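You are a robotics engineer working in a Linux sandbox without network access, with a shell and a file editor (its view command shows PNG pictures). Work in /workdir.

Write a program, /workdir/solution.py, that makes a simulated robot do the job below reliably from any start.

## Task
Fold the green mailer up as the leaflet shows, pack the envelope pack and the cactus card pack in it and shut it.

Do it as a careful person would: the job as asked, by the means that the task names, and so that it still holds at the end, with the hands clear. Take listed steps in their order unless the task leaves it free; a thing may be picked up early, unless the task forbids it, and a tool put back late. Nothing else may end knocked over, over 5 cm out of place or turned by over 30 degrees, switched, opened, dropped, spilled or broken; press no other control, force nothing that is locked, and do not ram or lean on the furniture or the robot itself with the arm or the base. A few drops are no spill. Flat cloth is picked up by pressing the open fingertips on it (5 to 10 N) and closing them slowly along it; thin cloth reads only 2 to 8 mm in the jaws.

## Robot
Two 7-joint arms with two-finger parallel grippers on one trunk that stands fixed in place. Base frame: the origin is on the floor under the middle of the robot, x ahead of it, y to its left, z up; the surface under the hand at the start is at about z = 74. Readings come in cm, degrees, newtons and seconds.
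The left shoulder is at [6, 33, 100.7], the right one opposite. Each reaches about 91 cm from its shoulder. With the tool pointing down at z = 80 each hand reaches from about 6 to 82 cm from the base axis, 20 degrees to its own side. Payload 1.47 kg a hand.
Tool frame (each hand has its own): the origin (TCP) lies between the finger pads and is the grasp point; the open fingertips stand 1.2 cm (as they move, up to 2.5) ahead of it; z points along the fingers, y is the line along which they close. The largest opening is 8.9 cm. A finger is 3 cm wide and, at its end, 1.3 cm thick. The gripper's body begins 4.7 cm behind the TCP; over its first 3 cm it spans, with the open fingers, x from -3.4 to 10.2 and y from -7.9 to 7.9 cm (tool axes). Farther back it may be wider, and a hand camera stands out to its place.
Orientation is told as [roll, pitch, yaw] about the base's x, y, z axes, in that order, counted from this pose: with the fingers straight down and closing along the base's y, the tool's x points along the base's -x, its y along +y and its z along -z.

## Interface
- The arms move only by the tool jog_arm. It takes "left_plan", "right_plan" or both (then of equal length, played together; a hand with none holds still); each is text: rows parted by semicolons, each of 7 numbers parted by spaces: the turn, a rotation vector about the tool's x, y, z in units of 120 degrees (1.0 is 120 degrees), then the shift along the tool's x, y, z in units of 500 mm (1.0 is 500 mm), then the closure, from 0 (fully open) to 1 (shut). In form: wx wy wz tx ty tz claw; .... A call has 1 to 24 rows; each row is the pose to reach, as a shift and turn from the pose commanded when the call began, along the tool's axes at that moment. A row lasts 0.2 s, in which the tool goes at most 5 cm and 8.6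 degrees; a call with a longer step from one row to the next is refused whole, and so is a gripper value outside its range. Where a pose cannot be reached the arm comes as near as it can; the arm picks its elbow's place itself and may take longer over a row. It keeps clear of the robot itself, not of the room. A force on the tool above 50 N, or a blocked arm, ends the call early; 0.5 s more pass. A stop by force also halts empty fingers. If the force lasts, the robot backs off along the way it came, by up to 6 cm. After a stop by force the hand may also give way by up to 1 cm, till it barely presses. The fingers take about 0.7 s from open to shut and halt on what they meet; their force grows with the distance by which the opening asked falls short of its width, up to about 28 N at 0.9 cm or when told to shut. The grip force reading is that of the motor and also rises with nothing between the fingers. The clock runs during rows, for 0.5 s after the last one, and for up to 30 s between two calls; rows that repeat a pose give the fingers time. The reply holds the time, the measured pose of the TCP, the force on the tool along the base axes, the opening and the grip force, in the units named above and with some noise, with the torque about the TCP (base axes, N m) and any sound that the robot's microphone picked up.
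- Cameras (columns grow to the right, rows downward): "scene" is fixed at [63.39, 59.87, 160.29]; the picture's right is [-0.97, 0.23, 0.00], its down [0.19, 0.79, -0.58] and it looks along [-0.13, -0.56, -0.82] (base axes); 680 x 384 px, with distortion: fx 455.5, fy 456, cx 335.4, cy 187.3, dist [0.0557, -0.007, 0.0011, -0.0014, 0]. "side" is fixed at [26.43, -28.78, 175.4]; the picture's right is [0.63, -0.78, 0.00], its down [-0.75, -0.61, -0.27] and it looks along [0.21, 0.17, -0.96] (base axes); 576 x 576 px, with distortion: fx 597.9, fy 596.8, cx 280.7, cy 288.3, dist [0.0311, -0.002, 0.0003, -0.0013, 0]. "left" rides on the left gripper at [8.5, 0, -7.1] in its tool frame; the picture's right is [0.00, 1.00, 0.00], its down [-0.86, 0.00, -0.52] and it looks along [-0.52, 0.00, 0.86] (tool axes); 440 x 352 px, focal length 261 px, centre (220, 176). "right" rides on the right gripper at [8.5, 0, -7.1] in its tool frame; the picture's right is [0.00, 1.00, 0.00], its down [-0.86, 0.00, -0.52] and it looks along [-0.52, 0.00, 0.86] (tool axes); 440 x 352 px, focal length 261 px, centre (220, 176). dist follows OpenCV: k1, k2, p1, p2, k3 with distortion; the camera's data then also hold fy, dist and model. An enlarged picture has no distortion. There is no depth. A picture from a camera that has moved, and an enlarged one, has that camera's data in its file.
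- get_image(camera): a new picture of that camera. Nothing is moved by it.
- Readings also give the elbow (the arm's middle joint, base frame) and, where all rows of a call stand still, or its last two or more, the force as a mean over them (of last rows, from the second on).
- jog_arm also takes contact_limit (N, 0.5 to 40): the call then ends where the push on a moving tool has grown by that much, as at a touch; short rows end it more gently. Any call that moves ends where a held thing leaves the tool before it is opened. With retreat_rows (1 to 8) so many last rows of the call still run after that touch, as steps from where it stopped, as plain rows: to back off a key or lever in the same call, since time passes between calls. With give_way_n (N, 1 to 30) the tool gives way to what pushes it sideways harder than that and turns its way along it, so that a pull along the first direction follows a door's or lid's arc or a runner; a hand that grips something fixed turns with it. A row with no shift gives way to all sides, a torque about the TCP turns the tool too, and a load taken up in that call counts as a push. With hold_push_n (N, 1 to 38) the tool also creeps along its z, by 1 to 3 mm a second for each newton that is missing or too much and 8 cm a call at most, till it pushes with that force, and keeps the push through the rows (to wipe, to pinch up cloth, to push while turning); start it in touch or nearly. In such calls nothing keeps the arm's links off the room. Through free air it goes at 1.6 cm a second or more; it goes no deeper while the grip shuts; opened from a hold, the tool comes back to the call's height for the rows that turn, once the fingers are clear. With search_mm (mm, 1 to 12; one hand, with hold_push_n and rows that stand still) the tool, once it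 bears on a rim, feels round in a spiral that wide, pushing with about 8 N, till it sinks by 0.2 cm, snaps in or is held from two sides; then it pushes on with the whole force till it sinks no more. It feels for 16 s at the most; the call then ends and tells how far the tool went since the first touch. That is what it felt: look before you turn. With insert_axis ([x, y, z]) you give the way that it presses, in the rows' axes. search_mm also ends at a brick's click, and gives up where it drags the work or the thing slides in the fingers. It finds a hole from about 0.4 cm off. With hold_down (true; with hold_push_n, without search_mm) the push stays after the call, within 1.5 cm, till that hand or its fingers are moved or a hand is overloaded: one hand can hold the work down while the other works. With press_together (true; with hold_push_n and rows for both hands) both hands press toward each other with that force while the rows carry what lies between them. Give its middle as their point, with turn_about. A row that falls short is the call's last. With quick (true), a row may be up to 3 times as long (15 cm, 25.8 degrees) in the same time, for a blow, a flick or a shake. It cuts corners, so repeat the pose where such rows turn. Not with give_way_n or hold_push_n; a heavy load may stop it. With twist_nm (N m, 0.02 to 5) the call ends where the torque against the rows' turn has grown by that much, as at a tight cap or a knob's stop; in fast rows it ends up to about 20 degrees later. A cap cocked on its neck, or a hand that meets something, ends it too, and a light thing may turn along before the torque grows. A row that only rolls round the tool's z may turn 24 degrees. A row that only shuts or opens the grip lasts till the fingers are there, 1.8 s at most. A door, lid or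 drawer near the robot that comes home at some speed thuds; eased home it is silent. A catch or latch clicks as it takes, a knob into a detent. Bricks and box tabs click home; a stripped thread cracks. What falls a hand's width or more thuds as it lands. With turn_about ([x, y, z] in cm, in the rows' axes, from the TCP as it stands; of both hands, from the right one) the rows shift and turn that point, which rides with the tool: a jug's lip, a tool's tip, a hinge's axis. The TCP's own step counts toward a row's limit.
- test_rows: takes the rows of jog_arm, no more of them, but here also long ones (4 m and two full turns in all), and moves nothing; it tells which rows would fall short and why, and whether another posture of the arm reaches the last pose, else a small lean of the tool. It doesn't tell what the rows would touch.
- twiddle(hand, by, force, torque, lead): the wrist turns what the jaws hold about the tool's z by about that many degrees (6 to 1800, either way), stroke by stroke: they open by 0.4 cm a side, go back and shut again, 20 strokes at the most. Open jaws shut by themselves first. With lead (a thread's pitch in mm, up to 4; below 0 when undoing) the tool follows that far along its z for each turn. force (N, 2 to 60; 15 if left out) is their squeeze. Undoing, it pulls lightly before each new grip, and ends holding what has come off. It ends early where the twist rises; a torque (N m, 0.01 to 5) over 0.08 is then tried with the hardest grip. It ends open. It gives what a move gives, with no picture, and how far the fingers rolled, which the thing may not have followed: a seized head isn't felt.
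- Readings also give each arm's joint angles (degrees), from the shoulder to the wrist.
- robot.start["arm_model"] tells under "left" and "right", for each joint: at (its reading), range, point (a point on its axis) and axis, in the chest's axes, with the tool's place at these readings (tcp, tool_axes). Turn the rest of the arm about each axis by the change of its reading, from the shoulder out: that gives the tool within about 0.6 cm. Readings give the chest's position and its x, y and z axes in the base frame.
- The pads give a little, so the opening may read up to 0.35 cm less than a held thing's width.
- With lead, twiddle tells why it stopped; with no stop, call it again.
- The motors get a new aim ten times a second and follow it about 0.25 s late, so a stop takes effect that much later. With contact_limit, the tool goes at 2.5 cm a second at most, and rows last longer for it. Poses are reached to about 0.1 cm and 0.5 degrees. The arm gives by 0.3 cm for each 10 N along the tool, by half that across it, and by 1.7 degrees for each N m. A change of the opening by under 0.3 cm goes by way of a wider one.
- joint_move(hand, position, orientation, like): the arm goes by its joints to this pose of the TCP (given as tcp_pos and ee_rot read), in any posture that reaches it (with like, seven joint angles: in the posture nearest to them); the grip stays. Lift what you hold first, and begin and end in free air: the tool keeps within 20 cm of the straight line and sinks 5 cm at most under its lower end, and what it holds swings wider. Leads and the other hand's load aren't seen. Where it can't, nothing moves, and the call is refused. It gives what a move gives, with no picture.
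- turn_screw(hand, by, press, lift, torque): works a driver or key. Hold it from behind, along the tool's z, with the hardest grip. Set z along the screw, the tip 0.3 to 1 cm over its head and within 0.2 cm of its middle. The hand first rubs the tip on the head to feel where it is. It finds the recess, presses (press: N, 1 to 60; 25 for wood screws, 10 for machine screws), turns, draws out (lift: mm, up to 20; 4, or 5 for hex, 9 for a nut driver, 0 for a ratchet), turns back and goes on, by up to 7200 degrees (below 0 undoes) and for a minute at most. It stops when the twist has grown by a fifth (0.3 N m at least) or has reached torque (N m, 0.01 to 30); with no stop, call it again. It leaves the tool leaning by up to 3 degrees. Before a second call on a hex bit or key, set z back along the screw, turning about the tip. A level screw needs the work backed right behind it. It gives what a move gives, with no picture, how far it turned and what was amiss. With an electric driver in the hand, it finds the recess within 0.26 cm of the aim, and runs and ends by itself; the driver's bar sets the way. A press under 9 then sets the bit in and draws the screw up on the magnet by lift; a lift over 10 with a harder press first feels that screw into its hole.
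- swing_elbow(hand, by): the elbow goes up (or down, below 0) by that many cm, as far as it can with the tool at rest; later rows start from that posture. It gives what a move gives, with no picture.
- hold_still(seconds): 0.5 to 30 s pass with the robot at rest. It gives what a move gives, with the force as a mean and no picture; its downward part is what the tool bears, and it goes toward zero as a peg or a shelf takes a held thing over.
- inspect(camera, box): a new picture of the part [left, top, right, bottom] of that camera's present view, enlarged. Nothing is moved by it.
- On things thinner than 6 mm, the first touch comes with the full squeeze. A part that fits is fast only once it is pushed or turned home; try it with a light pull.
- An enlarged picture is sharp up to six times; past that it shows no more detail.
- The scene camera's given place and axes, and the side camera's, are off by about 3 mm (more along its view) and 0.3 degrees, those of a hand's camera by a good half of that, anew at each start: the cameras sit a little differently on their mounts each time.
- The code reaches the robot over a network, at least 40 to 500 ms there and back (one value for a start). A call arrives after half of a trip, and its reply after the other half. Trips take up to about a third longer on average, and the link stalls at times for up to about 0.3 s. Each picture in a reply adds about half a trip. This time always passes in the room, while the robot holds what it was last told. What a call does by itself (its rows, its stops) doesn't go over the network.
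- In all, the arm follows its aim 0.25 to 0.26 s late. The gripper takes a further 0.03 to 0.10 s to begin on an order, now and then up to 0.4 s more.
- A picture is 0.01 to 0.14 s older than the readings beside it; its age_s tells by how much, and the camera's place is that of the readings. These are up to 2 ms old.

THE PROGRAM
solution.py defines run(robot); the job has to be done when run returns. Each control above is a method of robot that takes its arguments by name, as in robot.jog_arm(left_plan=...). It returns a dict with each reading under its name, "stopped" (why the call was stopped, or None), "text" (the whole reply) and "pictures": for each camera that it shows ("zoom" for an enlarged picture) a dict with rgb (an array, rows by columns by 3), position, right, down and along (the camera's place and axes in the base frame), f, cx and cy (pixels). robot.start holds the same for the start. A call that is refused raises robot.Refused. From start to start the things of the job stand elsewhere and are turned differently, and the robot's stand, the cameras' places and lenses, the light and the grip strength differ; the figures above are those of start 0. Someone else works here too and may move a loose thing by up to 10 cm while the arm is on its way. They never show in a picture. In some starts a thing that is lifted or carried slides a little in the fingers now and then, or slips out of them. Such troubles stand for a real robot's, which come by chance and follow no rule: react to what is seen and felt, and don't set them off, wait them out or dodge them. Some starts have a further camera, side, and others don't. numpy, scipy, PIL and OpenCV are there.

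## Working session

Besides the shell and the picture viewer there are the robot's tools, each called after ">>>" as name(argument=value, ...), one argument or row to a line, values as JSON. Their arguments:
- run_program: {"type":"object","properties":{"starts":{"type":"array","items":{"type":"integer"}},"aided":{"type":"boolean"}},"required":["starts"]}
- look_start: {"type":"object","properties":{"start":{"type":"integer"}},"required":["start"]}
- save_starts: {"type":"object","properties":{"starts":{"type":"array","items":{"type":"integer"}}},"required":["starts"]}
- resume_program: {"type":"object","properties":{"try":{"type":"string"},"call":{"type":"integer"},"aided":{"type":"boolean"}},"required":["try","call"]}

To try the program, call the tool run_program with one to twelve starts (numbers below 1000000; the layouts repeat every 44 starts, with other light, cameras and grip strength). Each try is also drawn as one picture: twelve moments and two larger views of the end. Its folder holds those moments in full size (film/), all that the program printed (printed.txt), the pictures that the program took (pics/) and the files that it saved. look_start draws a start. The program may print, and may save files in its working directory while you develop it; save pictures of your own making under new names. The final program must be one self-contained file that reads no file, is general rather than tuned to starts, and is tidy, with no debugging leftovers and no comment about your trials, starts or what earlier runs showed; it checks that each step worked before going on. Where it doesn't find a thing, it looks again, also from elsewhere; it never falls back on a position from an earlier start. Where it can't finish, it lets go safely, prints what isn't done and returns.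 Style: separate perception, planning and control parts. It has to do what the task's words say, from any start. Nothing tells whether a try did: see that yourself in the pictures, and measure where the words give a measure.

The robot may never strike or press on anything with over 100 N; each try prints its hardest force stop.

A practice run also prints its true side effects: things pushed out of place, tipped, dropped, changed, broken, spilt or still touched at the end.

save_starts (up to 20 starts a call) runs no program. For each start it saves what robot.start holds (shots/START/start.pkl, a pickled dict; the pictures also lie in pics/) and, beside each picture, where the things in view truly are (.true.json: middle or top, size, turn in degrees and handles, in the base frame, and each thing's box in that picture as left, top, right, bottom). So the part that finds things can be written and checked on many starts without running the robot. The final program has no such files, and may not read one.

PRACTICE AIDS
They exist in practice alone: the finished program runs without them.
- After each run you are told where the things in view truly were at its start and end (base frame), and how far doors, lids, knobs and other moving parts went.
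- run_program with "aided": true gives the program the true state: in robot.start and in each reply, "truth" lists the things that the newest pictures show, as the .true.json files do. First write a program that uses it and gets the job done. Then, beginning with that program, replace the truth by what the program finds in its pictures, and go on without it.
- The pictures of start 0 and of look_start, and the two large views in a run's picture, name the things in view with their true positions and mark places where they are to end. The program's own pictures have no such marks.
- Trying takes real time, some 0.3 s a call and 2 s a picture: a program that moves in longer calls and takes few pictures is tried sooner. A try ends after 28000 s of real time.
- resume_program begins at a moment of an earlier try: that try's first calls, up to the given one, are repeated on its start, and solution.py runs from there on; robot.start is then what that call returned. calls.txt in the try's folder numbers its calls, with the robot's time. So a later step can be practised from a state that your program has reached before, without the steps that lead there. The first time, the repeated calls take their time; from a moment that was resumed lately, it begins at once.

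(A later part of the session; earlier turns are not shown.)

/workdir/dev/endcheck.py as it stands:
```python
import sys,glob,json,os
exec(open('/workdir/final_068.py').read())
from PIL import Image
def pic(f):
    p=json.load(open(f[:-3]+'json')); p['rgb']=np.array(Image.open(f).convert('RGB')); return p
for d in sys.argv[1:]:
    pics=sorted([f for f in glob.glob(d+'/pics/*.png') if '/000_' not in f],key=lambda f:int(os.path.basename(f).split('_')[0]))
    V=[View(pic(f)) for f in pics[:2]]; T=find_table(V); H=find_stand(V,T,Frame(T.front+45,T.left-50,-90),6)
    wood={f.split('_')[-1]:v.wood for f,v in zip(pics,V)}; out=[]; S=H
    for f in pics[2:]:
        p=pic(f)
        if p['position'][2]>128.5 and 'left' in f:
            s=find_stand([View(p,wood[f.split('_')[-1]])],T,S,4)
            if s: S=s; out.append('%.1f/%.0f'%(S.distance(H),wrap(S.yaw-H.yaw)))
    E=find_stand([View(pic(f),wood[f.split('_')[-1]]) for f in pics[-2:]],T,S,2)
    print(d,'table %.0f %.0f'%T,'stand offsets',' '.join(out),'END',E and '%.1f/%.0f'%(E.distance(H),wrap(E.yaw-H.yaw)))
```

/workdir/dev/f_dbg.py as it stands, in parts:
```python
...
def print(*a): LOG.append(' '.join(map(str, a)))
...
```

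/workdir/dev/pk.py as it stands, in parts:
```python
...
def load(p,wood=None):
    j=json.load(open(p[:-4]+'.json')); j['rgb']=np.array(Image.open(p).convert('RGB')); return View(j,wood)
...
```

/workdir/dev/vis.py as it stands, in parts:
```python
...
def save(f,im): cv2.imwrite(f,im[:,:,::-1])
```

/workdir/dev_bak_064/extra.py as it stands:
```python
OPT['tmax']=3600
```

View /workdir/runs/068_start32/film.png

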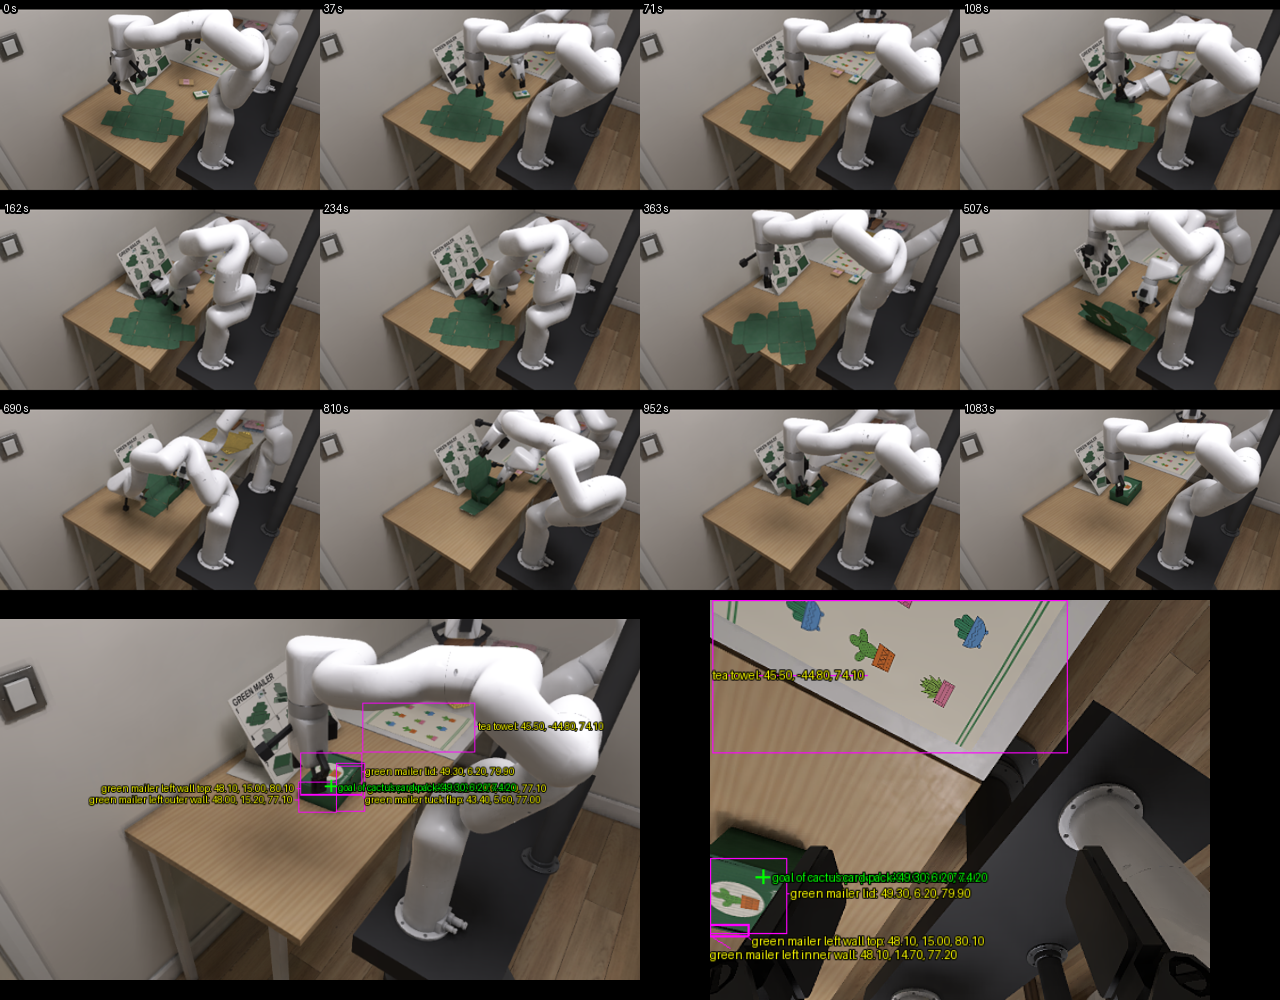

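>>> run_program(
  starts=[36,37,38,39],
)

```text
start 36: the program ran to its end; ended at 1103 s after 463 calls; force stops 0; side effects: none; picture: runs/069_start36/film.png
truly, at the start (base frame, cm): green mailer middle [57.6, 31.3, 74.2], turned -171.0 degrees; envelope pack middle [55.9, -27.3, 74.8], turned 73.0 degrees; green mailer inside top [57.7, 30.9, 74.3], turned -171.0 degrees; cactus card pack middle [49.3, 2.8, 74.9], turned 118.0 degrees; green mailer right outer wall middle [45.7, 29.3, 74.1], turned to 0.3 degrees (shut 90.0, open 0.0); green mailer right wall top middle [42.5, 28.8, 74.1], turned to 0.1 degrees (shut 90.0, open 0.0); green mailer right front ear middle [44.9, 38.0, 74.1], turned to 0.4 degrees (shut 90.0, open 0.0); green mailer right back ear middle [47.8, 20.8, 74.1], turned to 0.2 degrees (shut 90.0, open 0.0); green mailer right inner wall middle [39.4, 28.2, 74.1], turned to 0.0 degrees (shut 90.0, open 0.0); green mailer front wall middle [56.2, 40.0, 74.1], turned to 0.0 degrees (shut 90.0, open 0.0); green mailer back wall middle [59.1, 22.5, 74.2], turned to 0.1 degrees (shut 90.0, open 0.0); green mailer right lid wing middle [50.2, 12.0, 74.2], turned to -0.0 degrees (shut 90.0, open 0.0); green mailer left outer wall middle [69.6, 33.2, 74.2], turned to -0.1 degrees (shut 90.0, open 0.0); green mailer lid middle [60.5, 13.9, 74.2], turned to 0.3 degrees (shut 90.0, open 0.0); green mailer left front ear middle [67.5, 41.7, 74.2], turned to -0.0 degrees (shut 90.0, open 0.0); green mailer left back ear middle [70.3, 24.6, 74.2], turned to -0.0 degrees (shut 90.0, open 0.0)
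truly, at the end (base frame, cm): green mailer middle [51.7, 4.1, 74.1], turned -86.0 degrees; envelope pack middle [52.6, 4.2, 75.0], turned -178.0 degrees; green mailer inside top [52.1, 4.1, 74.2], turned -86.0 degrees; cactus card pack middle [52.8, 4.3, 76.7], turned -178.0 degrees; green mailer left wall top middle [51.2, 12.9, 80.1], turned to 88.4 degrees (shut 90.0, open 0.0); green mailer left front ear middle [47.9, 12.7, 77.0], turned to 89.5 degrees (shut 90.0, open 0.0); green mailer left outer wall middle [51.2, 13.2, 77.1], turned to 89.5 degrees (shut 90.0, open 0.0); tea towel middle [55.5, -54.8, 74.1]; green mailer left inner wall middle [51.2, 12.6, 77.2], turned to 91.0 degrees (shut 90.0, open 0.0); green mailer left lid wing middle [51.6, 11.8, 77.7], turned to 103.2 degrees (shut 90.0, open 0.0); green mailer left back ear middle [54.6, 13.1, 77.1], turned to 89.5 degrees (shut 90.0, open 0.0)
truly, parts that move: green mailer right outer wall turns from 90 (shut) to 0 (open) degrees: 0.3 at the start, 0.1 to 0.3 on the way, 0.1 at the end; green mailer right wall top turns from 90 (shut) to 0 (open) degrees: 0.1 at the start, 0.1 to 0.1 on the way, 0.1 at the end; green mailer right front ear turns from 90 (shut) to 0 (open) degrees: 0.4 at the start, 0.4 to 0.4 on the way, 0.4 at the end; green mailer right back ear turns from 90 (shut) to 0 (open) degrees: 0.2 at the start, 0.2 to 0.3 on the way, 0.3 at the end; green mailer right inner wall turns from 90 (shut) to 0 (open) degrees: 0 at the start, 0 to 0 on the way, 0 at the end; green mailer front wall turns from 90 (shut) to 0 (open) degrees: 0 at the start, 0 to 0 on the way, -0 at the end; green mailer back wall turns from 90 (shut) to 0 (open) degrees: 0.1 at the start, 0.1 to 0.1 on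 the way, 0.1 at the end; green mailer right lid wing turns from 90 (shut) to 0 (open) degrees: -0 at the start, -0 to -0 on the way, -0 at the end
The mailer is folded, packed and shut.

start 37: the program ran to its end; ended at 963 s after 386 calls; force stops 0; side effects: none; picture: runs/069_start37/film.png
truly, at the start (base frame, cm): green mailer middle [60.7, 21.0, 74.1], turned -130.0 degrees; envelope pack middle [63.6, -10.7, 74.8], turned -154.0 degrees; green mailer inside top [61.0, 20.8, 74.2], turned -130.0 degrees; cactus card pack middle [55.5, -26.4, 74.9], turned -114.0 degrees; green mailer right front ear middle [46.7, 17.9, 74.1], turned to -0.0 degrees (shut 90.0, open 0.0); green mailer front wall middle [53.9, 26.7, 74.1], turned to 0.0 degrees (shut 90.0, open 0.0); green mailer right outer wall middle [52.9, 11.8, 74.1], turned to -0.0 degrees (shut 90.0, open 0.0); green mailer right wall top middle [50.8, 9.3, 74.1], turned to 0.0 degrees (shut 90.0, open 0.0); green mailer right inner wall middle [48.8, 6.8, 74.1], turned to 0.0 degrees (shut 90.0, open 0.0); green mailer left front ear middle [61.4, 35.4, 74.1], turned to -0.0 degrees (shut 90.0, open 0.0); green mailer right back ear middle [60.0, 6.7, 74.1], turned to 0.0 degrees (shut 90.0, open 0.0); green mailer left outer wall middle [68.5, 30.3, 74.1], turned to -0.0 degrees (shut 90.0, open 0.0); green mailer back wall middle [67.5, 15.3, 74.1], turned to -0.0 degrees (shut 90.0, open 0.0); green mailer left wall top middle [70.5, 32.8, 74.1], turned to 0.0 degrees (shut 90.0, open 0.0); green mailer right lid wing middle [67.5, 1.5, 74.1], turned to 0.0 degrees (shut 90.0, open 0.0); green mailer left inner wall middle [72.6, 35.2, 74.1], turned to 0.0 degrees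 (shut 90.0, open 0.0)
truly, at the end (base frame, cm): green mailer middle [53.0, 4.2, 74.1], turned -85.0 degrees; envelope pack middle [53.6, 4.2, 75.0], turned 4.0 degrees; cactus card pack middle [53.4, 4.2, 76.7], turned 4.0 degrees; green mailer left wall top middle [52.3, 13.1, 80.1], turned to 87.5 degrees (shut 90.0, open 0.0); green mailer left front ear middle [49.0, 12.8, 77.0], turned to 89.5 degrees (shut 90.0, open 0.0); green mailer left outer wall middle [52.3, 13.3, 77.1], turned to 89.5 degrees (shut 90.0, open 0.0); green mailer left inner wall middle [52.3, 12.8, 77.2], turned to 91.8 degrees (shut 90.0, open 0.0); green mailer left lid wing middle [52.6, 12.0, 77.7], turned to 103.2 degrees (shut 90.0, open 0.0); green mailer left back ear middle [55.7, 13.3, 77.0], turned to 89.5 degrees (shut 90.0, open 0.0)
truly, parts that move: green mailer right front ear turns from 90 (shut) to 0 (open) degrees: -0 at the start, -0 to -0 on the way, -0 at the end; green mailer front wall turns from 90 (shut) to 0 (open) degrees: 0 at the start, 0 to 0 on the way, 0 at the end; green mailer right outer wall turns from 90 (shut) to 0 (open) degrees: -0 at the start, -0 to -0 on the way, -0 at the end; green mailer right wall top turns from 90 (shut) to 0 (open) degrees: 0 at the start, 0 to 0 on the way, -0 at the end; green mailer right inner wall turns from 90 (shut) to 0 (open) degrees: 0 at the start, 0 to 0 on the way, 0 at the end; green mailer left front ear turns from 90 (shut) to 0 (open) degrees: -0 at the start, -0 to -0 on the way, -0 at the end; green mailer right back ear turns from 90 (shut) to 0 (open) degrees: 0 at the start, 0 to 0 on the way, 0 at the end; green mailer left outer wall turns from 90 (shut) to 0 (open) degrees: -0 at the start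, -0 to -0 on the way, 0 at the end
The mailer is folded, packed and shut.

start 38: the program ran to its end; ended at 804 s after 386 calls; force stops 0; side effects: none; picture: runs/069_start38/film.png
truly, at the start (base frame, cm): green mailer middle [34.3, 0.6, 74.1], turned -95.0 degrees; envelope pack middle [51.9, -6.1, 75.0], turned -53.0 degrees; green mailer inside top [34.7, 0.5, 74.2], turned -95.0 degrees; cactus card pack middle [39.6, -18.7, 75.1], turned 146.0 degrees; green mailer left lid wing middle [53.0, 9.4, 74.1], turned to 0.0 degrees (shut 90.0, open 0.0); green mailer left back ear middle [44.0, 11.2, 74.1], turned to 0.0 degrees (shut 90.0, open 0.0); green mailer lid middle [51.9, -1.0, 74.1], turned to 0.0 degrees (shut 90.0, open 0.0); green mailer back wall middle [43.2, -0.2, 74.1], turned to 0.0 degrees (shut 90.0, open 0.0); green mailer tuck flap middle [60.2, -1.8, 74.1], turned to 0.0 degrees (shut 90.0, open 0.0); green mailer left outer wall middle [35.4, 12.6, 74.1], turned to -0.0 degrees (shut 90.0, open 0.0); green mailer left wall top middle [35.7, 15.8, 74.1], turned to -0.0 degrees (shut 90.0, open 0.0); green mailer left inner wall middle [36.0, 19.0, 74.1], turned to -0.0 degrees (shut 90.0, open 0.0); green mailer right inner wall middle [32.6, -17.9, 74.1], turned to 0.0 degrees (shut 90.0, open 0.0); green mailer right wall top middle [32.9, -14.7, 74.1], turned to 0.0 degrees (shut 90.0, open 0.0); green mailer right back ear middle [42.0, -11.6, 74.1], turned to 0.0 degrees (shut 90.0, open 0.0); green mailer right lid wing middle [51.1, -11.5, 74.1], turned to 0.0 degrees (shut 90.0, open 0.0)
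truly, at the end (base frame, cm): green mailer middle [50.9, 4.2, 74.1], turned -87.0 degrees; envelope pack middle [51.5, 4.4, 75.0], turned 3.0 degrees; green mailer inside top [51.3, 4.2, 74.2], turned -87.0 degrees; cactus card pack middle [51.5, 4.5, 76.7], turned 3.0 degrees; green mailer left wall top middle [50.4, 13.1, 80.1], turned to 89.1 degrees (shut 90.0, open 0.0); tea towel middle [45.5, -59.8, 74.1]; green mailer left front ear middle [47.2, 12.9, 76.9], turned to 89.5 degrees (shut 90.0, open 0.0); green mailer left outer wall middle [50.4, 13.3, 77.1], turned to 89.5 degrees (shut 90.0, open 0.0); green mailer left inner wall middle [50.5, 12.8, 77.2], turned to 90.2 degrees (shut 90.0, open 0.0); green mailer left lid wing middle [50.8, 11.9, 77.7], turned to 103.2 degrees (shut 90.0, open 0.0); green mailer left back ear middle [53.9, 13.2, 77.1], turned to 89.5 degrees (shut 90.0, open 0.0)
truly, parts that move: green mailer left lid wing turns from 90 (shut) to 0 (open) degrees: 0 at the start, 0 to 0 on the way, 0 at the end; green mailer left back ear turns from 90 (shut) to 0 (open) degrees: 0 at the start, 0 to 0 on the way, 0 at the end; green mailer lid turns from 90 (shut) to 0 (open) degrees: 0 at the start, 0 to 0 on the way, 0 at the end; green mailer back wall turns from 90 (shut) to 0 (open) degrees: 0 at the start, 0 to 0 on the way, -0 at the end; green mailer tuck flap turns from 90 (shut) to 0 (open) degrees: 0 at the start, 0 to 0 on the way, 0 at the end; green mailer left outer wall turns from 90 (shut) to 0 (open) degrees: -0 at the start, -0 to -0 on the way, 0 at the end; green mailer left wall top turns from 90 (shut) to 0 (open) degrees: -0 at the start, -0 to -0 on the way, -0 at the end; green mailer left inner wall turns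 from 90 (shut) to 0 (open) degrees: -0 at the start, -0 to -0 on the way, -0 at the end
The mailer is folded, packed and shut.

start 39: the program ran to its end; ended at 929 s after 462 calls; force stops 0; side effects: none; picture: runs/069_start39/film.png
truly, at the start (base frame, cm): green mailer middle [50.6, 27.5, 74.1], turned -75.0 degrees; envelope pack middle [59.4, -3.2, 74.8], turned 15.0 degrees; green mailer inside top [51.0, 27.6, 74.2], turned -75.0 degrees; cactus card pack middle [43.7, -9.4, 74.9], turned 133.0 degrees; green mailer left front ear middle [39.4, 36.3, 74.1], turned to -0.0 degrees (shut 90.0, open 0.0); green mailer left outer wall middle [47.6, 39.2, 74.1], turned to -0.0 degrees (shut 90.0, open 0.0); green mailer left wall top middle [46.8, 42.3, 74.1], turned to 0.0 degrees (shut 90.0, open 0.0); green mailer front wall middle [42.1, 25.2, 74.1], turned to 0.0 degrees (shut 90.0, open 0.0); green mailer left inner wall middle [46.0, 45.4, 74.1], turned to 0.0 degrees (shut 90.0, open 0.0); green mailer left back ear middle [56.2, 40.7, 74.1], turned to 0.0 degrees (shut 90.0, open 0.0); green mailer back wall middle [59.2, 29.7, 74.1], turned to -0.0 degrees (shut 90.0, open 0.0); green mailer right front ear middle [45.1, 14.2, 74.1], turned to -0.0 degrees (shut 90.0, open 0.0); green mailer right outer wall middle [53.7, 15.7, 74.1], turned to -0.0 degrees (shut 90.0, open 0.0); green mailer left lid wing middle [65.2, 42.1, 74.1], turned to 0.0 degrees (shut 90.0, open 0.0); green mailer lid middle [67.7, 31.9, 74.1], turned to -0.0 degrees (shut 90.0, open 0.0); green mailer right back ear middle [61.9, 18.6, 74.1], turned to 0.0 degrees (shut 90.0, open 0.0)
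truly, at the end (base frame, cm): green mailer middle [49.9, 3.8, 74.1], turned -89.0 degrees; envelope pack middle [50.5, 3.9, 75.0], turned 0.0 degrees; green mailer inside top [50.3, 3.8, 74.2], turned -89.0 degrees; cactus card pack middle [48.8, -10.0, 76.7], turned -180.0 degrees; tea towel middle [50.5, -49.8, 74.1]; green mailer left lid wing middle [57.2, 14.4, 85.9], turned to 0.1 degrees (shut 90.0, open 0.0); green mailer left wall top middle [49.8, 12.7, 80.1], turned to 88.9 degrees (shut 90.0, open 0.0); green mailer left front ear middle [46.5, 12.6, 77.0], turned to 89.5 degrees (shut 90.0, open 0.0); green mailer left outer wall middle [49.8, 12.9, 77.1], turned to 89.6 degrees (shut 90.0, open 0.0); green mailer left inner wall middle [49.8, 12.4, 77.2], turned to 91.5 degrees (shut 90.0, open 0.0); green mailer left back ear middle [53.3, 12.7, 77.1], turned to 89.5 degrees (shut 90.0, open 0.0); green mailer right lid wing middle [57.4, -6.6, 85.9], turned to 0.1 degrees (shut 90.0, open 0.0); green mailer tuck flap middle [58.7, 3.9, 94.0], turned to 0.1 degrees (shut 90.0, open 0.0); green mailer right wall top middle [50.0, -5.1, 80.1], turned to 94.6 degrees (shut 90.0, open 0.0)
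truly, parts that move: green mailer left front ear turns from 90 (shut) to 0 (open) degrees: -0 at the start, -0 to -0 on the way, -0 at the end; green mailer left outer wall turns from 90 (shut) to 0 (open) degrees: -0 at the start, -0 to -0 on the way, 0 at the end; green mailer left wall top turns from 90 (shut) to 0 (open) degrees: 0 at the start, 0 to 0 on the way, -0 at the end; green mailer front wall turns from 90 (shut) to 0 (open) degrees: 0 at the start, 0 to 0 on the way, -0 at the end; green mailer left inner wall turns from 90 (shut) to 0 (open) degrees: 0 at the start, 0 to 0 on the way, 0 at the end; green mailer left back ear turns from 90 (shut) to 0 (open) degrees: 0 at the start, 0 to 0 on the way, 0 at the end; green mailer back wall turns from 90 (shut) to 0 (open) degrees: -0 at the start, -0 to -0 on the way, -0 at the end; green mailer right front ear turns from 90 (shut) to 0 (open) degrees: -0 at the start, -0 to -0 on the way, -0 at the end
Not done from packing on: the right arm was stopped: out of reach
```

```bash
cd /workdir; python3 dev/endcheck.py runs/069_start3*; tail -110 runs/069_start39/calls.txt | cut -c1-150 | awk '{printf "%s %s %s | ", $1,$2,$4}'; ls runs/069_start39/pics/*.png | tail -36 | xargs -n1 basename | tr '\n' ' '
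```

```text
runs/069_start36 table 35 44 stand offsets 0.3/-0 6.4/6 5.4/6 1.6/-1 1.7/-2 1.7/-2 1.8/-2 1.7/-1 END 1.6/-1
runs/069_start37 table 45 39 stand offsets 0.2/0 0.1/0 0.2/0 0.1/1 END None
runs/069_start38 table 25 39 stand offsets 0.2/0 0.2/0 0.2/-0 END 0.2/-0
runs/069_start39 table 30 49 stand offsets 0.1/0 0.1/0 0.1/0 END 0.0/-0
347 768.4 joint_move | 348 769.4 jog_arm | 349 771.4 joint_move | 350 773.0 jog_arm | 351 773.5 get_image | 352 774.0 get_image | 353 778.7 joint_move | 354 779.7 jog_arm | 355 780.9 joint_move | 356 781.9 jog_arm | 357 782.2 get_image | 358 784.3 joint_move | 359 785.4 jog_arm | 360 785.7 get_image | 361 787.8 joint_move | 362 788.8 jog_arm | 363 789.1 get_image | 364 791.3 joint_move | 365 792.3 jog_arm | 366 792.6 get_image | 367 795.7 joint_move | 368 797.5 jog_arm | 369 797.8 get_image | 370 801.4 joint_move | 371 802.5 jog_arm | 372 804.2 joint_move | 373 805.3 jog_arm | 374 808.0 joint_move | 375 809.1 jog_arm | 376 809.4 get_image | 377 809.9 get_image | 378 814.3 joint_move | 379 815.3 jog_arm | 380 816.4 joint_move | 381 817.5 jog_arm | 382 817.8 get_image | 383 819.9 joint_move | 384 820.9 jog_arm | 385 821.2 get_image | 386 823.9 joint_move | 387 825.7 jog_arm | 388 826.0 get_image | 389 828.8 joint_move | 390 830.6 jog_arm | 391 830.9 get_image | 392 833.2 joint_move | 393 834.2 jog_arm | 394 834.5 get_image | 395 837.1 joint_move | 396 838.2 jog_arm | 397 839.9 joint_move | 398 840.9 jog_arm | 399 842.9 joint_move | 400 843.9 jog_arm | 401 844.2 get_image | 402 844.7 get_image | 403 848.1 joint_move | 404 849.1 jog_arm | 405 850.2 joint_move | 406 851.2 jog_arm | 407 851.6 get_image | 408 854.3 joint_move | 409 856.1 jog_arm | 410 856.4 get_image | 411 858.3 joint_move | 412 859.3 jog_arm | 413 859.6 get_image | 414 861.7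 joint_move | 415 862.8 jog_arm | 416 863.1 get_image | 417 866.1 joint_move | 418 867.9 jog_arm | 419 868.2 get_image | 420 870.7 joint_move | 421 871.8 jog_arm | 422 873.5 joint_move | 423 874.5 jog_arm | 424 876.5 joint_move | 425 877.5 jog_arm | 426 877.8 get_image | 427 878.3 get_image | 428 881.5 joint_move | 429 882.6 jog_arm | 430 883.7 joint_move | 431 884.8 jog_arm | 432 885.1 get_image | 433 887.2 joint_move | 434 888.2 jog_arm | 435 888.6 get_image | 436 890.5 joint_move | 437 891.5 jog_arm | 438 891.8 get_image | 439 897.3 jog_arm | 440 898.8 jog_arm | 441 899.9 jog_arm | 442 903.7 joint_move | 443 904.8 jog_arm | 444 906.5 joint_move | 445 907.6 jog_arm | 446 909.6 joint_move | 447 910.6 jog_arm | 448 910.9 get_image | 449 911.3 get_image | 450 914.9 joint_move | 451 915.9 jog_arm | 452 920.6 jog_arm | 453 922.4 jog_arm | 454 923.4 jog_arm | 455 927.6 joint_move | 456 928.7 jog_arm | 341_left.png 342_right.png 347_right.png 356_right.png 359_right.png 370_right.png 375_right.png 379_right.png 398_left.png 399_right.png 405_right.png 408_right.png 411_right.png 414_right.png 417_right.png 424_left.png 425_right.png 430_right.png 433_right.png 437_right.png 440_right.png 443_right.png 450_left.png 451_right.png 456_right.png 459_right.png 462_right.png 465_right.png 469_right.png 476_left.png 477_right.png 482_right.png 485_right.png 488_right.png 501_left.png 502_right.png 
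```

View /workdir/runs/069_start39/film.png

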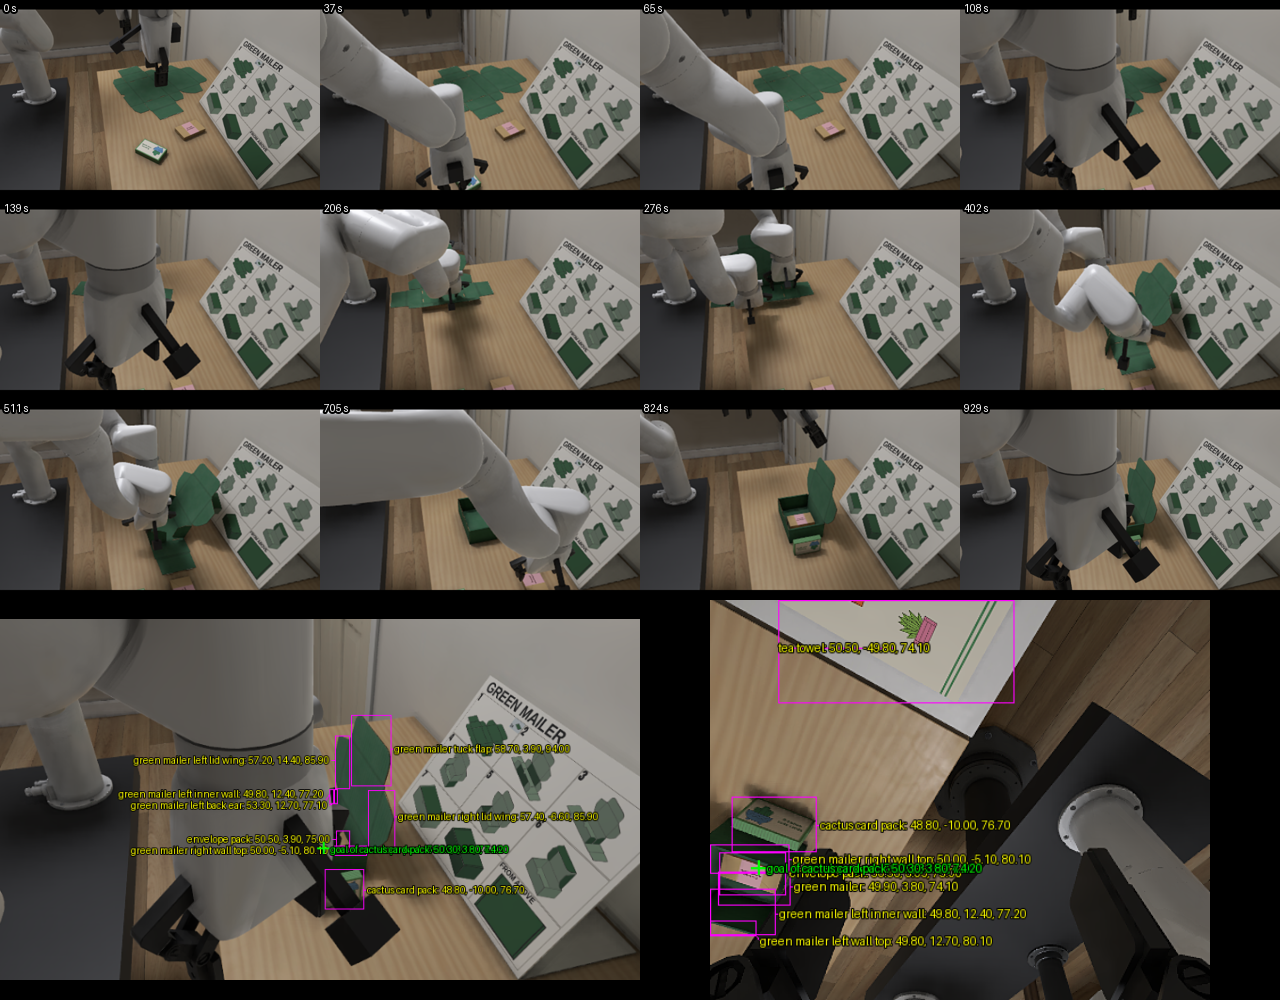

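```bash
cd /workdir; sed -n 325,350p runs/069_start39/calls.txt | cut -c1-100; python3 - <<'EOF'
from PIL import Image
import json
n=['375_right','379_right','398_left','399_right','405_right','408_right','411_right','414_right','417_right']
W=Image.new('RGB',(440*3,352*3))
for i,k in enumerate(n):
    W.paste(Image.open(f'runs/069_start39/pics/{k}.png'),(440*(i%3),352*(i//3))); print(k,json.load(open(f'runs/069_start39/pics/{k}.json'))['position'])
W.save('/tmp/a.png')
EOF
```

```text
325 729.0 s jog_arm
326 731.1 s jog_arm
327 732.4 s jog_arm
328 733.9 s jog_arm
329 734.2 s get_image
330 736.2 s jog_arm
331 738.6 s joint_move
332 740.5 s jog_arm
333 740.8 s get_image
334 742.2 s jog_arm
335 744.6 s jog_arm
336 746.5 s jog_arm
337 747.9 s jog_arm
338 749.9 s jog_arm
339 752.7 s jog_arm
340 754.1 s jog_arm
341 756.3 s jog_arm
342 757.5 s jog_arm
343 759.5 s jog_arm
344 761.1 s jog_arm
345 765.7 s joint_move
346 766.7 s jog_arm
347 768.4 s joint_move
348 769.4 s jog_arm
349 771.4 s joint_move
350 773.0 s jog_arm
375_right [38.05, 3.42, 90.92]
379_right [35.7, -14.66, 90.62]
398_left [44.99, 20.53, 124.06]
399_right [44.95, -13.36, 124.03]
405_right [41.9, -12.57, 122.03]
408_right [41.8, 3.42, 121.97]
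411_right [54.88, -4.62, 122.01]
414_right [49.86, -22.65, 122.02]
417_right [49.85, 7.93, 121.95]
```

View /tmp/a.png

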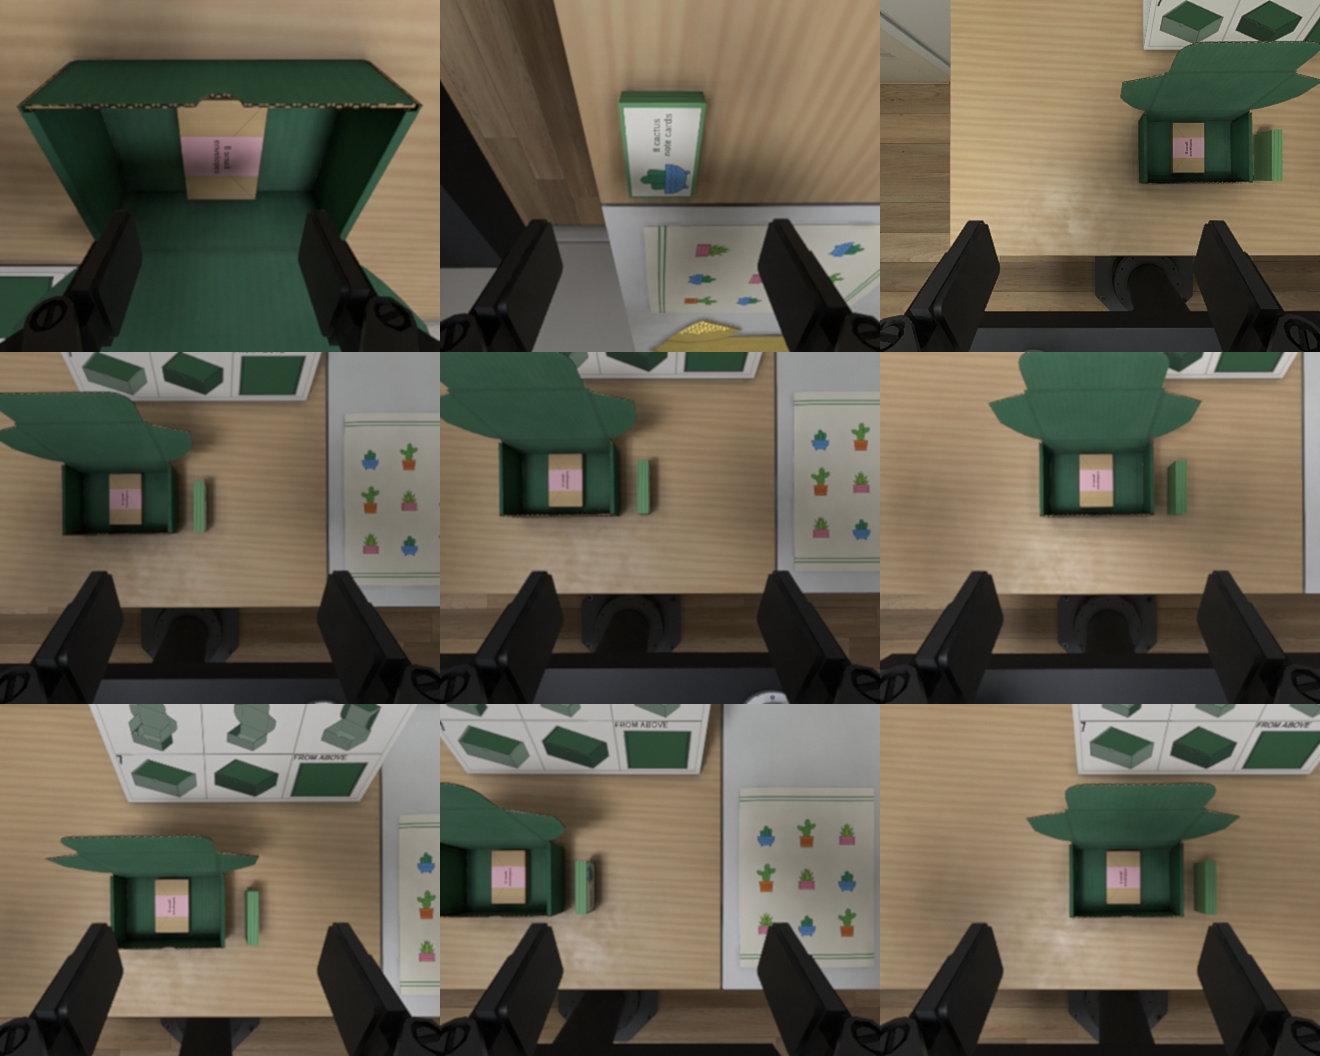

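```bash
cd /workdir && wc -l dev/f_*.py solution.py && cat b.sh && cat dev/extra.py
```

```text
   198 dev/f_ctl.py
   113 dev/f_dbg.py
   185 dev/f_geo.py
   610 dev/f_job.py
   476 dev/f_plan.py
   227 dev/f_see.py
  1696 solution.py
  3505 total
#!/bin/bash
# ./b.sh [last] [run_dir first] -> dev build (optionally resuming);  ./b.sh final -> clean build
cd /workdir; cat dev/f_geo.py dev/f_see.py dev/f_plan.py dev/f_ctl.py dev/f_job.py > solution.py
if [ "$1" != final ]; then cat dev/f_dbg.py >> solution.py; echo "OPT['last']=${1:-99}" >> solution.py
 if [ -n "$2" ]; then echo "OPT['first']=$3; OPT['state']=$(cat runs/$2/state$3.txt)" >> solution.py; grep -o "'call': [0-9]*" runs/$2/state$3.txt; fi
 [ -f dev/extra.py ] && cat dev/extra.py >> solution.py
fi
python3 -c "exec(open('solution.py').read())"; python3 -m pyflakes solution.py 2>/dev/null | head; wc -l solution.py
OPT['tmax']=1000
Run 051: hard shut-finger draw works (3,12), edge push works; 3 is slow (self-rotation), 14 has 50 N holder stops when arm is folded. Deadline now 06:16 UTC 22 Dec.
Run 052: hard press + slide on the BASE panel gives 50 N spikes (any dir, servo or not); back wall / outer wall are fine.
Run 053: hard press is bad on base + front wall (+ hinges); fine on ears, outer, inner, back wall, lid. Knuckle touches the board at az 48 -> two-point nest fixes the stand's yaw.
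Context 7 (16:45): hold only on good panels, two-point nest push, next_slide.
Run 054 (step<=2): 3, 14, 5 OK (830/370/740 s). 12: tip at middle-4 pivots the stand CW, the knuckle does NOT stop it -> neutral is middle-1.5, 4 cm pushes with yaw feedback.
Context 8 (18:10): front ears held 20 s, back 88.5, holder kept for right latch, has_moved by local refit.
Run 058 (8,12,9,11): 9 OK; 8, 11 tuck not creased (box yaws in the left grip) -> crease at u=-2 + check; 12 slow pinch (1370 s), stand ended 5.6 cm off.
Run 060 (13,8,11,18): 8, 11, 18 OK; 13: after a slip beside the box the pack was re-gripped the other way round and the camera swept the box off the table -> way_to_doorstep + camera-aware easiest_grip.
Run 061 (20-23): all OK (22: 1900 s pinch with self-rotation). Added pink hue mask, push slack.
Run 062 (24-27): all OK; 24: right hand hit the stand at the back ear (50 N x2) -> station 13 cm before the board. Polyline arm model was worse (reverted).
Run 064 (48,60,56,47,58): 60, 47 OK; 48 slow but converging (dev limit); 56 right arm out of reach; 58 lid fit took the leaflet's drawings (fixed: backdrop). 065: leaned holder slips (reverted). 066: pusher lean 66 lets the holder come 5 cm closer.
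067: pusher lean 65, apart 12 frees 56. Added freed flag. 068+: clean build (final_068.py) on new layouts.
```

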